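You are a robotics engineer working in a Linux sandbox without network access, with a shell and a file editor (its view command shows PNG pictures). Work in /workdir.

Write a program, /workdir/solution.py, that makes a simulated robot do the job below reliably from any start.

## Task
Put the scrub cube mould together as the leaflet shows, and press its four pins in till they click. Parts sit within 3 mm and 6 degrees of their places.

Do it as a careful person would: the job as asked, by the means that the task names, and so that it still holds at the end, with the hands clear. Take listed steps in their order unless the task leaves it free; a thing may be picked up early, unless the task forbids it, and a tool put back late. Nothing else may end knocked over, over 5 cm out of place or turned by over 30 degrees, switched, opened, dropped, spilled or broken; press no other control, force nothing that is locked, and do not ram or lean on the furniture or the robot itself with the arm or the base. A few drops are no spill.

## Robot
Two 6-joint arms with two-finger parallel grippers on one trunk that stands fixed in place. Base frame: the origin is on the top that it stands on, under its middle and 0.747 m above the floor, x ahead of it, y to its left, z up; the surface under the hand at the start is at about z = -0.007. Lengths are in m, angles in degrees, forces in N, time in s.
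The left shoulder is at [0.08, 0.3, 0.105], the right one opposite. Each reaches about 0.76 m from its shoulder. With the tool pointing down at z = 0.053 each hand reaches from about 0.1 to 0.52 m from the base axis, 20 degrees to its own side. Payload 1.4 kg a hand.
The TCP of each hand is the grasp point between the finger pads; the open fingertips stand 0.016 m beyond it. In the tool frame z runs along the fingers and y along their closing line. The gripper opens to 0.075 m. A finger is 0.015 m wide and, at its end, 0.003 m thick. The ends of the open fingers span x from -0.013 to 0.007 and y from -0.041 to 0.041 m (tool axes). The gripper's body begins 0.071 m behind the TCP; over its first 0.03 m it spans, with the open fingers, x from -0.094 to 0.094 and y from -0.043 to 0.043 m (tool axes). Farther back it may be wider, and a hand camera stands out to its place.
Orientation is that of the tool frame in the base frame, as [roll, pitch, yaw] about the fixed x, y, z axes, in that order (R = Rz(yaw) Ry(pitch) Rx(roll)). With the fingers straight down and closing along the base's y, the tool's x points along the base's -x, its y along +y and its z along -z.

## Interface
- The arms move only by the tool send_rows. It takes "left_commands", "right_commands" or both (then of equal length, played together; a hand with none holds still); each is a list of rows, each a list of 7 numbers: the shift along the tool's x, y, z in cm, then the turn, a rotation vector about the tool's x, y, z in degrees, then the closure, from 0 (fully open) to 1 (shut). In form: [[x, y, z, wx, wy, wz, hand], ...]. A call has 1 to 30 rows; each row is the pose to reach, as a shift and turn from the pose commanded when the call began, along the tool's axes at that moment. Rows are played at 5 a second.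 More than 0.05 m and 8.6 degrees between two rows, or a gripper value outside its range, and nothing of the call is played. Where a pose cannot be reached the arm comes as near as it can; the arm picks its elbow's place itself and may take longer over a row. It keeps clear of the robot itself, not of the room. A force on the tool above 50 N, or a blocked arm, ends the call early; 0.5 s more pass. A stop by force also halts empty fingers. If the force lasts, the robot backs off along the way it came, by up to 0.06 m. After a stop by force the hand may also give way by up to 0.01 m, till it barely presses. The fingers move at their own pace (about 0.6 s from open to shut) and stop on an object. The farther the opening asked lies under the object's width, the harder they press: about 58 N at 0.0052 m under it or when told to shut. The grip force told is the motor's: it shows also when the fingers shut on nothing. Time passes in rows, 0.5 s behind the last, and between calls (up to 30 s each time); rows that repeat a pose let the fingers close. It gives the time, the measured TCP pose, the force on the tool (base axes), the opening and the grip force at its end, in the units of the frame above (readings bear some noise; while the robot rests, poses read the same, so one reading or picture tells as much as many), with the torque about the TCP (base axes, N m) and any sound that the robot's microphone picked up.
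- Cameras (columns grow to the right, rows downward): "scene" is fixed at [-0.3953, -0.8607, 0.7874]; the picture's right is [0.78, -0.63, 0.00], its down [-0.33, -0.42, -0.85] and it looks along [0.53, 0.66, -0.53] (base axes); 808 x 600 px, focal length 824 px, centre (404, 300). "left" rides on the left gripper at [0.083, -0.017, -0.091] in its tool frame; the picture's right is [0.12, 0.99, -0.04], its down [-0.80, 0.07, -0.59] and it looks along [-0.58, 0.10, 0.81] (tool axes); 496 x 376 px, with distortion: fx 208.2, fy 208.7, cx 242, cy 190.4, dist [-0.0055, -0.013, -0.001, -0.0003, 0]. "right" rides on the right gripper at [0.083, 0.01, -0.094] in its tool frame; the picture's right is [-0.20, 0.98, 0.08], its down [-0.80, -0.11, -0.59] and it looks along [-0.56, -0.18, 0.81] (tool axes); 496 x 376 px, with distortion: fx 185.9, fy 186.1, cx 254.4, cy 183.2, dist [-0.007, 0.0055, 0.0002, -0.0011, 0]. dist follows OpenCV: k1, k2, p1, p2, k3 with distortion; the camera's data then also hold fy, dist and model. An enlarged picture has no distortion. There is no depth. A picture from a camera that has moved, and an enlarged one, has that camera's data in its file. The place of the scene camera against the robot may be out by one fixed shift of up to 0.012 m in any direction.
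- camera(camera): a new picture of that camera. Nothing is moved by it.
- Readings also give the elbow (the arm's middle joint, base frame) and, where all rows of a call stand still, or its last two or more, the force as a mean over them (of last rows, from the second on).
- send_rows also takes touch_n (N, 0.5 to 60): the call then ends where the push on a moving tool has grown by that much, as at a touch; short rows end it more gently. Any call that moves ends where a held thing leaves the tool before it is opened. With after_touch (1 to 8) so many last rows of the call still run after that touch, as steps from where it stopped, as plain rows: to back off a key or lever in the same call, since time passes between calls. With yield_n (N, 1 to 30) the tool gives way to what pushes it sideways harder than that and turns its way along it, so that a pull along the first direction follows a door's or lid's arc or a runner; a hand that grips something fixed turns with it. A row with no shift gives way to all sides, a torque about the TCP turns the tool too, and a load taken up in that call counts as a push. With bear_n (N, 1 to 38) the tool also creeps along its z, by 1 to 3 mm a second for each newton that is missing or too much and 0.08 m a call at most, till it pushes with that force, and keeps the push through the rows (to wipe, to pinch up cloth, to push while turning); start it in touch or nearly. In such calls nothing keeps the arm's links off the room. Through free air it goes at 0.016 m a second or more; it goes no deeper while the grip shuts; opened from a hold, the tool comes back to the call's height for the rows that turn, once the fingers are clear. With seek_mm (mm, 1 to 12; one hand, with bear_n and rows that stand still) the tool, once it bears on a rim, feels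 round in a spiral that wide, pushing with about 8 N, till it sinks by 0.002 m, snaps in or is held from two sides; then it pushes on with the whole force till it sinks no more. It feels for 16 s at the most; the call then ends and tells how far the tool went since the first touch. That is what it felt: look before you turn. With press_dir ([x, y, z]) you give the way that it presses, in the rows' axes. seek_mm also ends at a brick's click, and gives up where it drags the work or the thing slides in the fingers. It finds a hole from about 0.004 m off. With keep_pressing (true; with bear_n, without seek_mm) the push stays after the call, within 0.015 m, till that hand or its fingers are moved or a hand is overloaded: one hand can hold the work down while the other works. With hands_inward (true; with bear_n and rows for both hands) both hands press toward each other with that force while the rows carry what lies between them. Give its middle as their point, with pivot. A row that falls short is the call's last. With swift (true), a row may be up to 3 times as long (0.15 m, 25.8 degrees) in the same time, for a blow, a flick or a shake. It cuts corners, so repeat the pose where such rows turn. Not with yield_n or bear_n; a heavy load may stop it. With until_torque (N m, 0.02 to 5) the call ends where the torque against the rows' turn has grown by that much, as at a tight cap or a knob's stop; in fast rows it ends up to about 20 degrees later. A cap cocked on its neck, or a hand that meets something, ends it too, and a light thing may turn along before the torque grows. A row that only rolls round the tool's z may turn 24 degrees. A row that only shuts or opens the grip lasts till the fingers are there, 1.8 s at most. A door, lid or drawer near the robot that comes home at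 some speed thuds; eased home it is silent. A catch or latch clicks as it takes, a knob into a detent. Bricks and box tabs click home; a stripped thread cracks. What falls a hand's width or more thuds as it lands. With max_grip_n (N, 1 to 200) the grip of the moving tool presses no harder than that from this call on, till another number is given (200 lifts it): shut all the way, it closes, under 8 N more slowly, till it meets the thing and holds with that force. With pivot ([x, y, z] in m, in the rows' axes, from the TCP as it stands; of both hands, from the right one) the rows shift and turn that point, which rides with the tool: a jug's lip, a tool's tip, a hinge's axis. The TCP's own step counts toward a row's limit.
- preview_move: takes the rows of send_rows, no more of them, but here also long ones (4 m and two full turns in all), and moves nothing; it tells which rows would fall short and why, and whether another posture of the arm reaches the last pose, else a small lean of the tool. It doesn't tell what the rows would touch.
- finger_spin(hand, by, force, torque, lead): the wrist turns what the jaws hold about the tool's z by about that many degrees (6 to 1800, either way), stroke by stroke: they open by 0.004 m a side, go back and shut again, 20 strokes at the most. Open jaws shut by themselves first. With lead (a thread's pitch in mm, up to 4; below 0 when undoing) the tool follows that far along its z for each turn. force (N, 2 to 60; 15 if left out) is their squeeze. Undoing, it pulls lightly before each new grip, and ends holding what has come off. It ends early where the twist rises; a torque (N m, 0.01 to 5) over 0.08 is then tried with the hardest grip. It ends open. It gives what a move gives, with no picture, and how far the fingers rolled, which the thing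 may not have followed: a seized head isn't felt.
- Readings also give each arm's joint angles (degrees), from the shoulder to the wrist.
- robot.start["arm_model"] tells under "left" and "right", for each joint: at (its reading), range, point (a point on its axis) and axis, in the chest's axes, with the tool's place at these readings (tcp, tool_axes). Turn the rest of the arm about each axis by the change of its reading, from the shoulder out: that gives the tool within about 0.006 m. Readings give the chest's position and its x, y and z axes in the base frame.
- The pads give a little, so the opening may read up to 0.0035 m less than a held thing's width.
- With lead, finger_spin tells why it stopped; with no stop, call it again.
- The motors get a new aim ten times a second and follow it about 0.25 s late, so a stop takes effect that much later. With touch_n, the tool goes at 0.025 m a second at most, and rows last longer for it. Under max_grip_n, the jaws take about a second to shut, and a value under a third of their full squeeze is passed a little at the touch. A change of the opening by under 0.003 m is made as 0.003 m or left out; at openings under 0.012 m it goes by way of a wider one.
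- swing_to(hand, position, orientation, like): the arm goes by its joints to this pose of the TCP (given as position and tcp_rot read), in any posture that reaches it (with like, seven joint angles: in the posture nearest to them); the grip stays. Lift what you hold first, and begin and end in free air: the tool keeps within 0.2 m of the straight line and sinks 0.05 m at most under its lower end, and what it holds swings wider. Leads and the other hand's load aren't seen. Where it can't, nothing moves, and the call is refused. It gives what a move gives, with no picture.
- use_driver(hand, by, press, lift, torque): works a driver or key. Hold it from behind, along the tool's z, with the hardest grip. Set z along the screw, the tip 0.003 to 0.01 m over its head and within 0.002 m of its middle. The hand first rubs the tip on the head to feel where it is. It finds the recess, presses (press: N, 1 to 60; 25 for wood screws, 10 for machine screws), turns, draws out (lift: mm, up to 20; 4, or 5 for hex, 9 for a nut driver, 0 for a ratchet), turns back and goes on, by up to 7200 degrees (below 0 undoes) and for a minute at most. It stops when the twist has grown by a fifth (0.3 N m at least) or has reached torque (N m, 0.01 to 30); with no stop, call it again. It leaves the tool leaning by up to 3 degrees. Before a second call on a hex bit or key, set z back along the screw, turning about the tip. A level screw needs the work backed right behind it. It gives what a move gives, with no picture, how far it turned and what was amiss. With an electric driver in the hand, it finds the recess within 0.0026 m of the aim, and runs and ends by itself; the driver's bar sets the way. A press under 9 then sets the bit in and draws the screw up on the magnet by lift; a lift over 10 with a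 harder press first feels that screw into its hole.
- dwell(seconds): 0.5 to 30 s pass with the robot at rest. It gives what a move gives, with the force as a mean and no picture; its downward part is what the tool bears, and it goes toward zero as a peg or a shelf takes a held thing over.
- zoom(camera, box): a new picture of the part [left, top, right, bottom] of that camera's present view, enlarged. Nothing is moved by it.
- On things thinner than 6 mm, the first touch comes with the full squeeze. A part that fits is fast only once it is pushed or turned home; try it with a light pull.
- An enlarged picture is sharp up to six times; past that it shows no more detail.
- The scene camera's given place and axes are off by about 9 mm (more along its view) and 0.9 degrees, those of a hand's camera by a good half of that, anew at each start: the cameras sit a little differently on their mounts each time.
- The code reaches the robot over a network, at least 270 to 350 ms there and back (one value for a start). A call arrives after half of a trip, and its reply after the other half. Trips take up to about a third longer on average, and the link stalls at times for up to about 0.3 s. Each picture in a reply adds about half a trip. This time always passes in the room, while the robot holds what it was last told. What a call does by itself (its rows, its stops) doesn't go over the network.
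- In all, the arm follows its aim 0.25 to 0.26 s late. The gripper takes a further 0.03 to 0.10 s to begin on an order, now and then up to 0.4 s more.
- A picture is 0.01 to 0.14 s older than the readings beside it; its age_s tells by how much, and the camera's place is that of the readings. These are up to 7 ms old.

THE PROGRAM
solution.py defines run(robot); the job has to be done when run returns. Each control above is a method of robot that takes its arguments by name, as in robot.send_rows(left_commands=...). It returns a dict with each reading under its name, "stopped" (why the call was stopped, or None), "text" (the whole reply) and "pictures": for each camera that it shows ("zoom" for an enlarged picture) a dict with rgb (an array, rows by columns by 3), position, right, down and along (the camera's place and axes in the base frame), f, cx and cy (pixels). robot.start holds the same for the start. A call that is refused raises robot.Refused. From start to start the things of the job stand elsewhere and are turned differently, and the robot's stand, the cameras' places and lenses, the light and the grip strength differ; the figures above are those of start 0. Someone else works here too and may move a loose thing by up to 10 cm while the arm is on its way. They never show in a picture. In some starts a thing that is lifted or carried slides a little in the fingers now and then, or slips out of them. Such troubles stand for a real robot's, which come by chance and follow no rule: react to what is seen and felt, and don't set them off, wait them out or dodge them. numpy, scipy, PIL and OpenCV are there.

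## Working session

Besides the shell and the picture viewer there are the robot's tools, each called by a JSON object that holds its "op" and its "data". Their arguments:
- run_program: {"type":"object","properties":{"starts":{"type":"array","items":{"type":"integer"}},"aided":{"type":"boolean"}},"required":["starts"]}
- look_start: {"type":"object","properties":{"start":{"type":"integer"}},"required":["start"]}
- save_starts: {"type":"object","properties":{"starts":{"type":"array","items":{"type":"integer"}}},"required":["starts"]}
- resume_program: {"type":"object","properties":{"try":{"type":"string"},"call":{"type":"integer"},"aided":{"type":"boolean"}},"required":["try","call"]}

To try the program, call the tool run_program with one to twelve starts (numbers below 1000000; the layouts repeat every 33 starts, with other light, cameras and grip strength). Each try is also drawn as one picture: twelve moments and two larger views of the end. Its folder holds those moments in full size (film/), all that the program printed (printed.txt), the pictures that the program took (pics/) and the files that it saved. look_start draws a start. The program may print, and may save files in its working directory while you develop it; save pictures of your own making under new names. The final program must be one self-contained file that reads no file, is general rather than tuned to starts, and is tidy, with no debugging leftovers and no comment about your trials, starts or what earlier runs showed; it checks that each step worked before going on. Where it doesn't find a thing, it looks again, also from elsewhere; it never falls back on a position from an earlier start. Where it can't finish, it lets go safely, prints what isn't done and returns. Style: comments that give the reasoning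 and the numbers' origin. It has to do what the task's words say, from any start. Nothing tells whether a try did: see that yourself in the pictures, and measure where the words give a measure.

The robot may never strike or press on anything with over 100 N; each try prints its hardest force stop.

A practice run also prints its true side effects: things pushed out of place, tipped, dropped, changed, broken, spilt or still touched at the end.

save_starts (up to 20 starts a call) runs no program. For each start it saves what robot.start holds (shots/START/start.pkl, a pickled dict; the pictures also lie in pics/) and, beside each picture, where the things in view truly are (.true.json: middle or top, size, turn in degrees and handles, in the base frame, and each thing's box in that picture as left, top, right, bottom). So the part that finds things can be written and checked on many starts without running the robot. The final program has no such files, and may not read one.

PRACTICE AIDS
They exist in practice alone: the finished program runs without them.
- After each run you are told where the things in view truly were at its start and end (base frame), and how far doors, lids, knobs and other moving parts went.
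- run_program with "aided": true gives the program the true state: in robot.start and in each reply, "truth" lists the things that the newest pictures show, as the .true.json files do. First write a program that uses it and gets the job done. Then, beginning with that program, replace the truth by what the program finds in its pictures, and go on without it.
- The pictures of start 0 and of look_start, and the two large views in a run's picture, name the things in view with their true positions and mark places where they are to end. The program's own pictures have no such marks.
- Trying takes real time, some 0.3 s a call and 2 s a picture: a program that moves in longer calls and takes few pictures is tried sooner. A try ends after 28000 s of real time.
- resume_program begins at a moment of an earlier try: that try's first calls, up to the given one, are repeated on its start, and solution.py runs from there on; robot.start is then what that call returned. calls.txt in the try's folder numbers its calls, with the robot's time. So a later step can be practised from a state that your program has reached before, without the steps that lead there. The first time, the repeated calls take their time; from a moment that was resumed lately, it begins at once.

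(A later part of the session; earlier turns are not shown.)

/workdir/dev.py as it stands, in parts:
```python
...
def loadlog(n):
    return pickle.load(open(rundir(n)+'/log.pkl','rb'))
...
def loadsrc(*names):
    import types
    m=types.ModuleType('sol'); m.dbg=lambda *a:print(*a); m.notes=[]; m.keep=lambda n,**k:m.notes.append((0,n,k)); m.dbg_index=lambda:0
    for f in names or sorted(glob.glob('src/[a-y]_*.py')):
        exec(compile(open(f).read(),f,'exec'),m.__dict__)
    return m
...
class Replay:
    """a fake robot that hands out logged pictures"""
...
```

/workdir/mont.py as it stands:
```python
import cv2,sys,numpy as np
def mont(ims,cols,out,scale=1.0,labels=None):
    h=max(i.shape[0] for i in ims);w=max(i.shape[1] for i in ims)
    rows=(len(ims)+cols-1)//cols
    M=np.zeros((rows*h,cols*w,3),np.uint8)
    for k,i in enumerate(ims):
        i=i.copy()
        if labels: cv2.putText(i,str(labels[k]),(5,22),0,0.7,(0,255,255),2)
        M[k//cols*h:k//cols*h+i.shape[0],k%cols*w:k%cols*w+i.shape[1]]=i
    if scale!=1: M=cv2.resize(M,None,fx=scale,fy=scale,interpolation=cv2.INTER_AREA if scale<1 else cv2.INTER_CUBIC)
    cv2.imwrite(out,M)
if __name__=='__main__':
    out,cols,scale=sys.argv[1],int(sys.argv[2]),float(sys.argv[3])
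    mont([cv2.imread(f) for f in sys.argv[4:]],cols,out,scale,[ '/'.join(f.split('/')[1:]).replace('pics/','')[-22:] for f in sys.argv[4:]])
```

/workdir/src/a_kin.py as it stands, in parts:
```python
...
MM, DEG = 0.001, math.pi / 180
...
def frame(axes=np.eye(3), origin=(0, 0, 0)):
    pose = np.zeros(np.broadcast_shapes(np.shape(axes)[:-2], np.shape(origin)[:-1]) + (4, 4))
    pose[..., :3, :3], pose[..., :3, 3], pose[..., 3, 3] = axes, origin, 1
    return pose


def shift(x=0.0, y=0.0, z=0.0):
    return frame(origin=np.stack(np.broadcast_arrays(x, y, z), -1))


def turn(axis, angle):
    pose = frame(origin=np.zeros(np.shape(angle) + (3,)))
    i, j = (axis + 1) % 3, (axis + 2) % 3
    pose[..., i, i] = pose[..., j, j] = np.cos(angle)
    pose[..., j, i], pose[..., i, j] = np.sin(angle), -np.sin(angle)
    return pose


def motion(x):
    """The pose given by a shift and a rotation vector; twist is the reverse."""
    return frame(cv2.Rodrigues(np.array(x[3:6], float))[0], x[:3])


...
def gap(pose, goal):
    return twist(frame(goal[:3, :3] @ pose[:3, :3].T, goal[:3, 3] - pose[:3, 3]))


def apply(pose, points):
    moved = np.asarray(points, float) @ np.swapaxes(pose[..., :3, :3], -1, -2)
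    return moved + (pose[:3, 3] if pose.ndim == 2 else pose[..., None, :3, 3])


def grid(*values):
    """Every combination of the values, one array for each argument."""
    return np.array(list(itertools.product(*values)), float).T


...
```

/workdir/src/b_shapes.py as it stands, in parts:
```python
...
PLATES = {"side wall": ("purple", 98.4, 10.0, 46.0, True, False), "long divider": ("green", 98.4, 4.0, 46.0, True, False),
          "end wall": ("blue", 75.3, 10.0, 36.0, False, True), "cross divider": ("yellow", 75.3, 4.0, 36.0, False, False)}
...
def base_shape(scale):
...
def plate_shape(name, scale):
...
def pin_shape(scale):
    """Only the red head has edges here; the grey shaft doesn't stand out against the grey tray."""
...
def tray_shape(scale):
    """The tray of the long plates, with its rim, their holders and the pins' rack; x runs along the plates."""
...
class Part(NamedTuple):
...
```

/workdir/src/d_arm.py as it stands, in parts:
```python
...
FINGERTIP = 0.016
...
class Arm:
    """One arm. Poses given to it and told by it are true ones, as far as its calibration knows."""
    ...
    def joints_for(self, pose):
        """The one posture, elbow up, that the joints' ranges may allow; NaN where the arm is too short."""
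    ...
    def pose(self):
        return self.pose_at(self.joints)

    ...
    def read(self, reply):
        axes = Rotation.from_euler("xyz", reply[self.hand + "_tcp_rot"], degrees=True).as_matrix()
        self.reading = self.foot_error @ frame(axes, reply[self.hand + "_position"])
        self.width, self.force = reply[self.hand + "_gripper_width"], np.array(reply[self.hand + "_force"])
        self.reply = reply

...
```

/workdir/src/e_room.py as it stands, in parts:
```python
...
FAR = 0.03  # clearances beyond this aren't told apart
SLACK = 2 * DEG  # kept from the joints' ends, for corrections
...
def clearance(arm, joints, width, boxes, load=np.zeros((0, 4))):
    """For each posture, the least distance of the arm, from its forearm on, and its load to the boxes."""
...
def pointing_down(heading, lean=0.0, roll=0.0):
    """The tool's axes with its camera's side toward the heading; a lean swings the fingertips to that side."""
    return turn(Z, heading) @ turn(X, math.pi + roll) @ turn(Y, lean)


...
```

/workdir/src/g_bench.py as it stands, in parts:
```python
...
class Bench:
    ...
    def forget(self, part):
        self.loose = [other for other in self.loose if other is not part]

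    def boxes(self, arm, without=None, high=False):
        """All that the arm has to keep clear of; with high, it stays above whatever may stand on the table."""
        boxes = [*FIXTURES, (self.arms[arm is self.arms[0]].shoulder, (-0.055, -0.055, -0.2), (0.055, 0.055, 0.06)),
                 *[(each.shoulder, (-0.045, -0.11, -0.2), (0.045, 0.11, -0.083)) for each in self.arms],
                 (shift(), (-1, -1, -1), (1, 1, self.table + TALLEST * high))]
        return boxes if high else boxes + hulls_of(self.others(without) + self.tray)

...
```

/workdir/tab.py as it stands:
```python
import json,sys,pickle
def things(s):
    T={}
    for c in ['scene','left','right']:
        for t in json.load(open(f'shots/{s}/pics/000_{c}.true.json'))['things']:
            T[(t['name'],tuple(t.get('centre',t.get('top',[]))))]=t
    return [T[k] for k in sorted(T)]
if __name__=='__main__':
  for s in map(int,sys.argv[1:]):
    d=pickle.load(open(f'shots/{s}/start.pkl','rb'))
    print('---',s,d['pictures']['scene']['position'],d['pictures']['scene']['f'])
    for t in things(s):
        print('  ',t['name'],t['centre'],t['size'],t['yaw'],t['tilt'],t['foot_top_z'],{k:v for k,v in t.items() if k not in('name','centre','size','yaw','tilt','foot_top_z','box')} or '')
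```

View /workdir/v/fric.png

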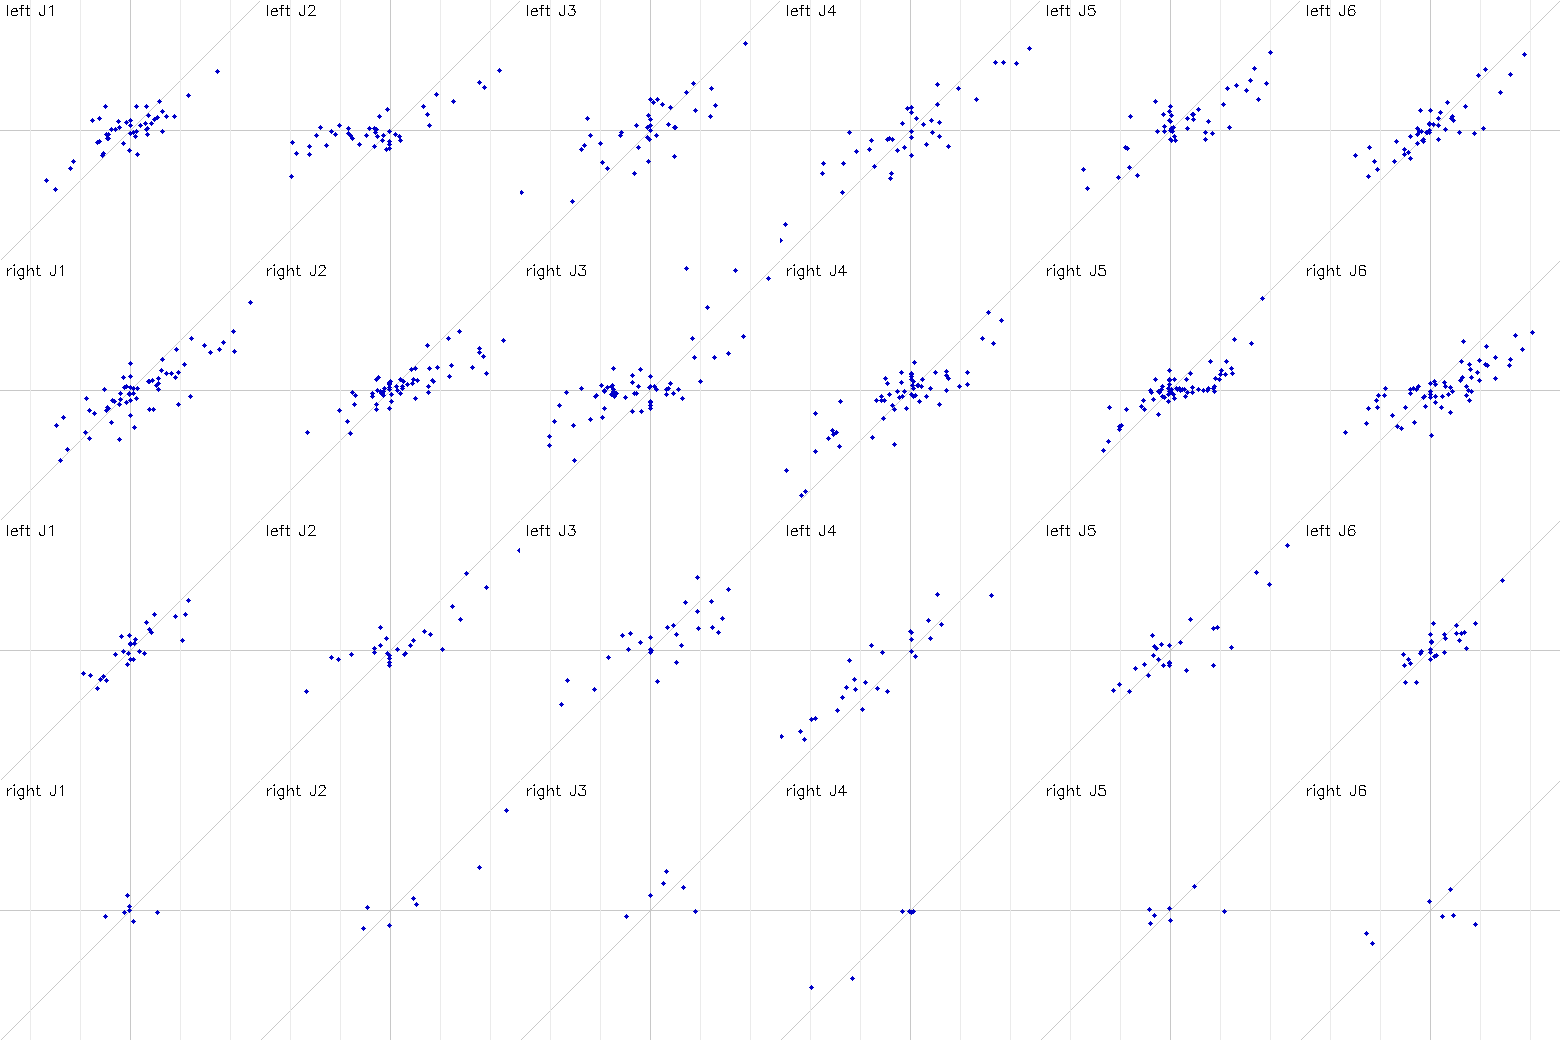

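```bash
cd /workdir && cat > exp/f2.py <<'E'
import sys; sys.path.insert(0,'.')
from dev import *
from scipy.spatial.transform import Rotation as R
S=loadsrc(); np.set_printoptions(precision=2)
log,notes=loadlog(sys.argv[1]); hand=sys.argv[2]; a,b=int(sys.argv[3]),int(sys.argv[4])
rb=Replay(log)
arm=S.Arm(rb,hand); cmd=None; rec=[]
for i,(n,kw,r) in enumerate(log):
    tag='idle'
    if n=='swing_to' and kw['hand']==hand:
        cmd=S.frame(R.from_euler('xyz',kw['orientation'],degrees=True).as_matrix(),kw['position'])
    elif n=='send_rows' and hand+'_commands' in kw:
        row=np.array(kw[hand+'_commands'][-1]); cmd=cmd@S.motion(np.r_[row[:3]/100,row[3:6]*S.DEG]); tag='mv%2d'%len(kw[hand+'_commands'])
    if n=='zoom':
        if kw['camera']!=hand: continue
        p=r['pictures']['zoom']; arm.reading=S.frame(R.from_matrix(np.c_[p['right'],p['down'],p['along']]).as_matrix(),p['position'])@S.inv(arm.told_mount); tag='zoom'
    else: arm.read(r)
    if a<=i<=b: print(i,tag,r.get('time_s'),'cmd',cmd[:3,3]*1000,'off',S.gap(cmd,arm.reading)[:3]*1000,(arm.joints_for(arm.reading)-arm.joints_for(cmd))/S.DEG)
E
python3 exp/f2.py runs/011_start12 right 23 29;  python3 exp/f2.py runs/011_start12 right 302 324; python3 - <<'E'
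import sys; sys.path.insert(0,'/workdir')
import os; os.chdir('/workdir')
from dev import *
log,notes=loadlog('runs/011_start12')
r=log[305][2]; print({k:v for k,v in r.items() if k not in('pictures','truth')}); print({k:v for k,v in r['pictures']['zoom'].items() if k!='rgb'})
E
sed -n 303,312p runs/011_start12/calls.txt | cut -c1-100
```

```text
23 mv20 67.0 cmd [ 261.26 -146.48  173.16] off [ 0.24 -0.12  0.34] [ 0.07  0.02 -0.27  0.03  0.2  -0.53]
24 zoom None cmd [ 261.26 -146.48  173.16] off [-0.   -0.02  0.27] [ 0.07  0.06 -0.22  0.08  0.12 -0.55]
25 mv20 72.8 cmd [ 125.42 -537.67  226.68] off [ 2.58 -1.53 -3.08] [ 0.39  0.64  0.18 -0.31 -0.02  0.46]
26 idle 77.7 cmd [ 125.42 -537.67  226.68] off [ 2.58 -1.53 -3.08] [ 0.39  0.64  0.18 -0.31 -0.02  0.46]
27 idle 79.1 cmd [ 125.42 -537.67  226.68] off [ 2.58 -1.53 -3.08] [ 0.39  0.64  0.18 -0.31 -0.02  0.46]
29 idle 84.8 cmd [ 125.42 -537.67  226.68] off [ 2.58 -1.53 -3.08] [ 0.39  0.64  0.18 -0.31 -0.02  0.46]
302 mv 3 506.5 cmd [289.85  21.35 108.28] off [ 1.15 -4.25 -0.18] [-0.5  -0.52  0.75 -0.17 -0.07 -0.43]
303 zoom None cmd [289.85  21.35 108.28] off [ 1.45 -4.16 -0.2 ] [-0.58 -0.56  0.81 -0.3  -0.21 -0.49]
304 mv 2 508.5 cmd [288.88  21.33  95.94] off [ 1.32 -2.13  1.76] [-0.46 -0.37  0.12  0.07 -0.32 -0.26]
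305 zoom None cmd [288.88  21.33  95.94] off [ 1.49 -2.7   2.06] [-0.56 -0.55  0.3  -0.04 -0.42 -0.32]
306 mv 1 510.2 cmd [288.08  23.8   87.94] off [ 0.52 -2.7   1.56] [-0.39 -0.76  0.73 -0.35 -0.31 -0.43]
307 zoom None cmd [288.08  23.8   87.94] off [ 0.53 -3.1   1.89] [-0.46 -0.9   0.84 -0.39 -0.4  -0.39]
308 mv 1 511.9 cmd [289.6   24.38  87.73] off [-0.6  -1.98 -0.93] [-0.17 -0.28  0.58 -0.19 -0.23 -0.31]
309 zoom None cmd [289.6   24.38  87.73] off [-0.27 -2.52 -0.42] [-0.28 -0.42  0.66 -0.22 -0.29 -0.33]
310 mv 1 513.6 cmd [290.85  23.69  89.02] off [ 0.35 -1.19 -2.02] [-0.06 -0.    0.46 -0.35  0.14 -0.3 ]
311 zoom None cmd [290.85  23.69  89.02] off [-0.27 -1.09 -1.74] [-0.   -0.13  0.58 -0.39  0.1  -0.18]
312 mv 1 515.4 cmd [291.44  21.73  90.42] off [-0.14  0.17 -2.82] [ 0.11  0.17  0.4  -0.44  0.2   0.07]
313 zoom None cmd [291.44  21.73  90.42] off [ 0.08 -0.27 -3.04] [ 0.01  0.11  0.53 -0.52  0.1   0.04]
314 mv 1 517.1 cmd [291.95  20.1   91.63] off [ 1.35 -0.6  -1.83] [-0.14  0.12  0.26 -0.35  0.16  0.  ]
315 zoom None cmd [291.95  20.1   91.63] off [ 1.26 -0.44 -1.93] [-0.14  0.11  0.29 -0.4   0.11  0.07]
316 mv 1 518.8 cmd [290.42  20.74  90.9 ] off [ 1.68 -0.84 -1.7 ] [-0.24  0.16  0.16 -0.25  0.07 -0.06]
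317 zoom None cmd [290.42  20.74  90.9 ] off [ 1.76 -1.24 -1.63] [-0.33  0.04  0.32 -0.36 -0.06 -0.11]
318 mv 1 520.5 cmd [289.03  22.07  91.31] off [ 0.97 -1.17 -2.21] [-0.27  0.08  0.38 -0.33 -0.15 -0.09]
319 zoom None cmd [289.03  22.07  91.31] off [ 1.12 -1.37 -1.64] [-0.29  0.04  0.3  -0.22 -0.11 -0.03]
320 mv 1 522.2 cmd [289.82  22.12  91.46] off [ 0.18 -1.22 -2.46] [-0.1   0.08  0.42 -0.22  0.06  0.14]
321 mv16 526.3 cmd [289.82  22.12  46.61] off [ 0.98 -0.12  6.19] [-0.06 -0.72 -0.35  0.47  0.15 -0.09]
322 zoom None cmd [289.82  22.12  46.61] off [ 1.1  -0.39  6.11] [-0.12 -0.79 -0.23  0.36  0.08 -0.12]
323 mv 1 528.0 cmd [290.87  21.67  52.71] off [ 0.33 -0.57  0.59] [-0.04 -0.18  0.13 -0.06  0.1  -0.01]
324 mv 3 529.7 cmd [290.87  21.67  52.71] off [-0.47 -0.57 -0.51] [ 0.08 -0.15  0.34 -0.2   0.16  0.03]
{'stopped': None, 'text': '1.01 times; it has an f, cx and cy of its own', '1.01 times; it has an f, cx and cy of its own': ''}
{'position': array([0.186 , 0.0431, 0.161 ]), 'right': array([0.3354, 0.9258, 0.1742]), 'down': array([ 0.4159, -0.3116,  0.8544]), 'along': array([ 0.8453, -0.2142, -0.4895]), 'f': 200.0, 'cx': 245.8, 'cy': 184.2, 'age_s': 0.048}
303 506.9 s zoom
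304 508.5 s send_rows
305 508.9 s zoom
306 510.2 s send_rows
307 510.5 s zoom
308 511.9 s send_rows
309 512.3 s zoom
310 513.6 s send_rows
311 514.0 s zoom
312 515.4 s send_rows
```

```bash
cd /workdir && cp src/h_plates.py exp/h_old.py && rm src/h_plates.py
cat > src/h_plan.py <<'E'


# ---------------------------------------------------------------- choosing grips

LIFT = 0.05  # the straight way up from a grip or a seat: it takes a plate's foot above the others' tops
PINCH = shift(-1.5 * MM, 0, -10.5 * MM)  # a pin lies this near the fingers' ends, which keeps them off the table


class Grips(NamedTuple):
    poses: np.ndarray  # of the tool, in the part's frame
    merits: np.ndarray
    width: float


class Move(NamedTuple):
    merit: float
    arm: Arm
    part: Part
    grip: np.ndarray
    width: float
    goal: np.ndarray


def likenesses(shape):
    """The turns about its z after which a part looks as before."""
    return turn(Z, np.arange(0, 360, 15 if shape.name == "pin" else 180) * DEG)


def grips_for(shape):
    """The grips with which a part can be set in: the best are in its middle and from straight above."""
    if shape.name == "pin":
        along, lean = grid((0, 5 * shape.unit), np.r_[-70:-44:4, -40:41:10, 46:71:4] * DEG)
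        poses = shift(z=along) @ pointing_down(0, lean) @ PINCH
    else:
        # Cross parts are held between the long plates, where the tapering fingers can't go as deep.
        depth = 0.023 if PLATES[shape.name][4] else 0.016
        along, lean = grid(np.arange(-60, 61, 4) * shape.unit, np.arange(-40, 41, 10) * DEG)
        poses = shift(along, 0, shape.height - depth) @ pointing_down(0, lean) @ shift(z=-FINGERTIP)
    return Grips(poses, -np.abs(along) / 0.02 - np.abs(lean) / (20 * DEG), shape.thickness)


def ease(arm, poses, opening, boxes):
    """For each tool pose, how comfortably the open hand comes straight down to it: 0 at best, -inf if it can't."""
    low, high = arm.joints_for(poses), arm.joints_for(shift(z=LIFT) @ poses)
    slack, room = np.minimum(arm.slack(low), arm.slack(high)), np.full(poses.shape[:-2], FAR)
    askew = np.abs(poses[..., Z, Y])
    good = (slack > SLACK) & (askew < math.sin(20 * DEG)) & (poses[..., Z, Z] < -0.3)
    for joints in (low, high):
        room[good] = np.minimum(room[good], clearance(arm, joints[good], opening, boxes))
        good &= room > 0.5 * MM
    return np.where(good, np.minimum(room / MM - 5, 0) + np.minimum(slack / DEG - 8, 0) / 3 - 5 * askew, -np.inf)


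def easiest(arm, shape, poses, grips, boxes):
    """For each grip, the best ease with a part at one of these poses or their likenesses, and that pose."""
    poses = (np.array(poses)[:, None] @ likenesses(shape)).reshape(-1, 4, 4)
    eases = ease(arm, poses[:, None] @ grips.poses, grips.width + GAPE, boxes)
    return eases.max(0), poses[eases.argmax(0)]


GAPE = 0.011
E
cat > exp/p1.py <<'E'
import sys,time; sys.path.insert(0,'.')
from dev import *
from tab import things
S=loadsrc(); DEG=S.DEG
class RB:
    def __init__(s,n): s.start=pickle.load(open(f'shots/{n}/start.pkl','rb'))
def world(n,cls=None):
    T=things(n); job=(cls or S.Bench)(RB(n))
    g=lambda k:[t for t in T if t['name']==k]
    tr=g('mould side tray')[0]; sc=g('side wall')[0]['size'][0]/.1968
    job.unit=sc/1000; job.table=tr['foot_top_z'][0]
    b=g('mould base'); xy,yaw=(b[0]['centre'][:2],b[0]['yaw']) if b else ((.305,tr['centre'][1]-.254),-92)
    job.base=S.shift(*xy,job.table+.018*sc)@S.turn(2,yaw*DEG)
    job.shapes={"pin":S.pin_shape(sc),**{k:S.plate_shape(k,sc) for k in S.PLATES}}
    job.built=[S.Part(S.base_shape(sc),np.eye(4))]
    job.loose=[S.Part(job.shapes[k],S.shift(*t['centre'][:2],t['foot_top_z'][0])@S.turn(2,t['yaw']*DEG)) for k in S.PLATES for t in g(k)]
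    job.tray=[S.Part(S.tray_shape(sc),S.shift(*tr['centre'][:2],job.table)@S.turn(2,tr['yaw']*DEG))]
    return job,g
def seats(job,name):
    if name=='pin': return list(S.shift(*(S.grid((-1,1),(-1,1)).T*S.HOLE*job.unit).T,(26+8)*job.unit))
    thick=S.PLATES[name][2]>5
    if S.PLATES[name][4]: return [S.shift(0,y*job.unit,-10*job.unit) for y,w in S.GROOVES if (w>8)==thick]
    return [S.shift(x=x*job.unit)@S.turn(2,90*DEG) for x,w in S.UP_NOTCHES if (w>8)==thick]
if __name__=='__main__':
  for n in map(int,sys.argv[1:]):
    job,g=world(n); out=[]; t0=time.time()
    for name in S.PLATES:
        ss=seats(job,name); sh=job.shapes[name]; G=S.grips_for(sh)
        while ss:
            per=[]
            picks={a.hand:[(S.easiest(a,sh,[p.pose],G,job.boxes(a,p))[0],p) for p in job.loose if p.shape is sh] for a in job.arms}
            for k,s in enumerate(ss):
                opts=[]
                for a in job.arms:
                    pl,_=S.easiest(a,sh,[job.base@s],G,job.boxes(a))
                    for pk,p in picks[a.hand]:
                        t=G.merits+pl+pk; opts.append((t.max(),a.hand,p,t.argmax(),k))
                per.append(max(opts,key=lambda o:o[0]))
            m,h,p,gi,k=min(per,key=lambda o:o[0])
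            out.append('%s%s%.0f'%(name[0],h[0].upper(),m)); job.forget(p); job.built.append(S.Part(sh,ss.pop(k)))
    sh=job.shapes['pin']; G=S.grips_for(sh); lean=np.round(np.arctan2(G.poses[:,0,2],-G.poses[:,2,2])/DEG)
    o2=[]
    for s in seats(job,'pin'):
        pl,_=S.easiest(job.arms[0],sh,[job.base@s],G,job.boxes(job.arms[0])); ok=lean[pl>-99]
        o2.append('%d..%d(%d)'%(ok.min(),ok.max(),np.abs(ok).min()) if len(ok) else 'none')
    print(n,'y%.2f'%job.base[1,3],' '.join(out),'|',' '.join(o2),'%.0fs'%(time.time()-t0))
E
python3 exp/p1.py $(seq 0 32)
```

```text
0 y-0.01 sL-1 sL-0 lL-0 lL-0 eR-2 eR-2 cR-2 cR-2 cR-2 | -62..40(0) -58..20(0) -62..20(0) -62..20(20) 4s
1 y0.01 sL-1 sL-0 lL-0 lL-0 eR-3 eR-2 cR-2 cR-2 cL-3 | -62..46(0) -62..20(0) -62..30(0) -62..20(10) 4s
2 y0.05 sL-0 sL-0 lL-0 lL-0 eL-2 eR-1 cL-1 cL-1 cR-1 | -62..46(0) -62..20(0) -62..20(0) -62..20(10) 4s
3 y0.02 sL-1 sL-0 lL-0 lL-0 eR-1 eR-1 cR-1 cR-1 cR-1 | -66..46(0) -62..20(0) -66..20(0) -66..20(20) 4s
4 y0.08 sL-0 sL-0 lL-0 lL-0 eL-2 eR-1 cL-1 cL-1 cR-1 | -62..54(0) -62..20(0) -62..20(0) -62..20(10) 4s
5 y0.09 sL-0 sL-0 lL-0 lL-0 eL-3 eR-1 cL-1 cR-1 cR-1 | -62..50(0) -62..0(0) -62..20(0) -62..20(10) 4s
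6 y-0.02 sL-1 sL-0 lL-1 lL-0 eR-2 eR-2 cR-2 cR-2 cR-2 | -66..40(0) -66..20(0) -66..20(0) -66..20(20) 4s
7 y0.17 sL-0 sL-0 lL-0 lL-0 eL-2 eR-2 cL-2 cL-2 cL-2 | -58..54(0) -62..10(0) -62..46(0) -62..20(0) 3s
8 y0.11 sL-0 sL-0 lL-0 lL-0 eL-2 eR-1 cL-1 cL-1 cL-1 | -66..54(0) -62..0(0) -66..30(0) -66..20(0) 4s
9 y0.12 sL-0 sL-0 lL-0 lL-0 eL-2 eR-1 cL-1 cL-1 cR-1 | -66..54(0) -66..0(0) -66..30(0) -66..20(0) 4s
10 y0.13 sL-0 sL-0 lL-0 lL-0 eL-3 eR-2 cL-2 cL-2 cR-2 | -62..46(0) -62..10(0) -62..30(0) -62..20(0) 3s
11 y0.07 sL-0 sL-0 lL-0 lL-0 eL-5 eR-1 cL-1 cR-1 cR-1 | -62..50(0) -62..20(0) -62..20(0) -62..20(10) 4s
12 y-0.02 sL-1 sL-0 lL-1 lL-0 eR-1 eR-1 cR-1 cR-1 cR-1 | -62..40(0) -62..20(0) -62..20(0) -62..-30(30) 4s
13 y-0.00 sL-1 sL-0 lL-0 lL-0 eR-2 eR-2 cR-2 cR-2 cR-2 | -62..46(0) -58..20(0) -62..20(0) -62..20(20) 4s
14 y0.21 sL-0 sL-0 lL-0 lL-0 eL-1 eL-2 cL-1 cL-1 cL-1 | -58..20(0) -66..0(0) -66..54(0) -66..20(0) 3s
15 y0.05 sL-0 sL-0 lL-0 lL-0 eR-2 eR-1 cR-1 cR-1 cL-2 | -66..50(0) -62..20(0) -66..20(0) -66..20(10) 4s
16 y0.05 sL-0 sL-0 lL-0 lL-0 eR-4 eR-2 cR-3 cR-2 cL-4 | -62..58(0) -62..20(0) -62..30(0) -62..20(10) 4s
17 y0.04 sL-1 sL-0 lL-0 lL-0 eR-2 eR-1 cR-1 cR-1 cR-1 | -66..54(0) -62..20(0) -66..20(0) -66..20(10) 4s
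18 y0.04 sL-0 sL-0 lL-0 lL-0 eR-2 eR-1 cR-1 cR-1 cR-1 | -62..54(0) -58..20(0) -62..20(0) -62..20(10) 4s
19 y0.00 sL-1 sL-0 lL-0 lL-0 eR-2 eR-2 cR-2 cR-2 cR-2 | -62..46(0) -58..20(0) -62..20(0) -62..20(20) 4s
20 y0.03 sL-0 sL-0 lL-0 lL-0 eR-2 eR-1 cR-1 cR-1 cR-1 | -66..54(0) -62..20(0) -66..20(0) -66..20(10) 4s
21 y-0.03 sL-1 sL-0 lL-1 lL-0 eR-2 eR-2 cR-2 cR-2 cR-2 | -66..40(0) -62..20(0) -66..20(0) -66..-30(30) 4s
22 y-0.02 sL-1 sL-0 lL-1 lL-0 eR-2 eR-2 cR-2 cR-2 cR-2 | -62..40(0) -62..20(0) -62..20(0) -62..20(20) 4s
23 y0.06 sL-0 sL-0 lL-0 lL-0 eR-3 eR-1 cR-1 cR-1 cR-1 | -62..46(0) -62..20(0) -62..20(0) -62..20(10) 4s
24 y0.22 sL-0 sL-0 lL-0 lL-0 eL-1 eL-1 cL-1 cL-1 cL-1 | -58..58(0) -62..0(0) -66..54(0) -66..20(0) 3s
25 y0.03 sL-0 sL-0 lL-0 lL-0 eR-2 eR-2 cR-2 cR-2 cR-2 | -62..50(0) -58..20(0) -62..30(0) -62..20(10) 4s
26 y0.19 sL-0 sL-0 lL-0 lL-0 eL-1 eR-1 cL-1 cL-1 cL-1 | -54..58(0) -62..0(0) -66..40(0) -66..20(0) 3s
27 y0.03 sL-1 sL-0 lL-0 lL-0 eR-2 eR-1 cR-1 cR-1 cR-1 | -66..58(0) -62..20(0) -66..20(0) -62..20(10) 4s
28 y0.01 sL-1 sL-0 lL-0 lL-0 eR-2 eR-2 cR-2 cR-2 cR-2 | -62..46(0) -62..20(0) -62..20(0) -62..20(10) 4s
29 y0.12 sL-0 sL-0 lL-0 lL-0 eL-3 eR-2 cL-2 cL-2 cR-2 | -62..50(0) -62..10(0) -62..20(0) -62..20(0) 4s
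30 y0.22 sL-0 sL-0 lL-0 lL-0 eL-1 eL-2 cL-1 cL-1 cL-1 | -62..46(0) -62..10(0) -62..46(0) -62..20(0) 3s
31 y-0.02 sL-1 sL-0 lL-0 lL-0 eR-2 eR-2 cR-2 cR-2 cR-2 | -62..46(0) -58..20(0) -62..20(0) -62..20(20) 4s
32 y0.09 sL-0 sL-0 lL-0 lL-0 eL-4 eR-2 cL-2 cL-2 cR-2 | -62..58(0) -58..10(0) -62..30(0) -62..20(0) 4s
```

```bash
cd /workdir && cat > exp/p2.py <<'E'
import sys; sys.path.insert(0,'exp')
from p1 import *
for n in map(int,sys.argv[1:]):
    job,g=world(n)
    for name in S.PLATES:
        for s in seats(job,name): job.built.append(S.Part(job.shapes[name],s))
    job.loose=[]; sh=job.shapes['pin']; G=S.grips_for(sh); lean=np.round(np.arctan2(G.poses[:,0,2],-G.poses[:,2,2])/DEG); a=job.arms[0]
    pls=np.array([S.easiest(a,sh,[job.base@s],G,job.boxes(a))[0] for s in seats(job,'pin')])
    tr=job.tray[0].pose; print(n,'tray',tr[:2,3])
    for xt,yt,z in [(-80,-40,5),(-80,24,5),(-80,80,5),(0,-30,5),(0,24,5),(0,80,5),(80,24,5),(-160,0,0),(0,-150,0)]:
        p=S.apply(tr,np.array([xt,yt,z+9])*job.unit); row=[]
        for h in range(0,360,20):
            pose=S.shift(*p)@S.turn(2,(h+180)*DEG)@S.turn(1,90*DEG)
            pk,_=S.easiest(a,sh,[pose],G,job.boxes(a)); t=G.merits+pk+pls
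            row.append('%3d:%d%3d'%(lean[t.max(0).argmax()],(t.max(1)>-99).sum(),t.max()) if t.max()>-99 else '   .    ')
        print('%4d %4d'%(xt,yt),' '.join(row))
print(' '*9,' '.join('%5d   '%h for h in range(0,360,20)))
E
python3 exp/p2.py 12 5 24
```

```text
12 tray [0.324 0.23 ]
 -80  -40    .        .        .        .        .        .        .        .        .        .        .     -62:4 -8 -58:4 -7 -54:4 -6 -54:4 -6 -58:4 -6    .        .    
 -80   24    .        .        .     -54:4 -6    .        .     -62:4 -7    .        .        .        .        .     -62:4 -8 -54:4 -6 -54:4 -6 -54:4 -6    .        .    
 -80   80    .        .        .        .        .        .        .        .        .        .        .        .        .        .     -54:4 -6 -54:4 -6    .        .    
   0  -30    .        .        .        .     -62:4 -7    .     -62:4 -8    .        .        .        .     -62:1 -8    .        .        .        .        .        .    
   0   24    .        .        .     -58:4 -6    .        .        .        .        .        .        .        .     -62:4 -7    .        .     -62:4 -8    .        .    
   0   80    .        .     -62:4 -7    .        .        .        .        .        .        .        .        .        .        .        .        .        .        .    
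  80   24    .        .        .        .        .        .        .        .        .        .        .        .     -58:4 -6    .        .        .        .        .    
-160    0    .        .        .        .     -58:4 -6 -58:4 -7 -58:4 -6    .        .        .        .        .        .     -62:4 -7 -54:4 -6 -54:4 -6 -54:4 -6    .    
   0 -150    .        .        .     -58:4 -6 -54:4 -6    .        .        .        .        .        .        .        .     -58:4 -6    .        .        .        .    
5 tray [0.343 0.347]
 -80  -40  46:1 -7  46:1 -7  50:1 -9    .        .        .      50:1-10 -62:4 -6    .        .        .        .        .     -62:4 -8 -58:4 -6 -58:4 -6  46:1 -7  46:1 -7
 -80   24    .        .        .      50:1-10  50:1-10    .        .        .        .        .        .        .        .        .     -58:4 -6 -54:4 -6 -58:4 -6    .    
 -80   80    .      46:1 -8    .        .        .        .        .        .        .        .        .        .        .        .     -62:4 -7 -54:4 -6 -58:4 -6  46:1 -8
   0  -30  46:1 -7  46:1 -7    .        .        .        .     -62:4 -6    .        .        .        .        .        .        .      50:1-10    .      46:1 -7  46:1 -7
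   0   24    .        .      50:1-10 -58:4 -6    .        .        .        .        .        .        .        .        .        .      46:1 -8    .        .        .    
   0   80    .      50:1 -9  50:1 -9    .        .        .        .        .        .        .        .        .        .        .      46:1 -8 -62:4 -7  50:1 -9  50:1 -9
  80   24    .        .        .        .        .        .        .        .        .        .        .        .        .        .        .     -62:4 -7    .        .    
-160    0  46:1 -8    .        .        .        .     -58:4 -6    .        .        .        .        .        .        .        .        .     -54:4 -6 -54:4 -6 -54:4 -6
   0 -150    .        .        .        .      46:1 -8    .        .        .        .        .        .        .        .     -62:4 -6 -54:4 -6 -54:4 -6  46:1 -8    .    
24 tray [0.298 0.471]
 -80  -40  50:2 -5  50:2 -5  50:2 -5  58:1 -9  54:2 -6  54:3 -6  50:2 -5  50:2 -5 -66:2 -9    .        .        .        .        .        .     -62:4 -7  50:2 -5  50:2 -5
 -80   24  58:1 -9  58:1 -9  54:2 -6  50:2 -6  50:2 -5  50:2 -5  50:4 -5  54:2 -6    .        .        .        .        .        .        .     -62:4 -7  50:4 -5  54:2 -6
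 -80   80  50:2 -5  50:2 -5  50:2 -5  50:2 -5  50:2 -6  50:4 -5  54:2 -6    .        .        .        .        .        .        .        .     -62:4 -7  50:4 -5  50:4 -5
   0  -30  50:2 -5  50:2 -5  50:2 -6  50:2 -5    .      50:2 -5  50:2 -5 -62:3 -7 -66:2 -9 -66:2-10    .        .        .        .        .      58:1-11  50:2 -5  50:2 -5
   0   24  58:1 -9  58:1 -9  54:2 -6  50:2 -5    .      54:2 -9  50:4 -5    .        .        .        .        .        .        .        .      54:4 -6  58:1 -9  58:1 -9
   0   80  50:2 -5  50:2 -5  50:2 -5  50:2 -5    .      50:4 -5  54:2 -6    .        .        .        .        .        .        .        .      50:2 -5  50:3 -5  50:2 -5
  80   24  54:2 -7  58:2 -9    .        .        .        .        .        .        .        .        .        .     -66:2-11    .      58:2-10  50:4 -6  58:1 -9  58:1 -9
-160    0  50:4 -5  54:2 -6  58:1 -9  54:2 -6  54:2 -6  54:2 -6  54:4 -6  50:4 -5    .        .        .        .        .        .        .        .     -62:4 -6  50:4 -5
   0 -150  50:4 -5  54:2 -7    .        .        .      50:2 -5  58:1 -9  50:2 -5    .        .        .        .        .        .     -62:4 -6 -58:4 -6 -54:4 -6  54:4 -6
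              0       20       40       60       80      100      120      140      160      180      200      220      240      260      280      300      320      340   
```

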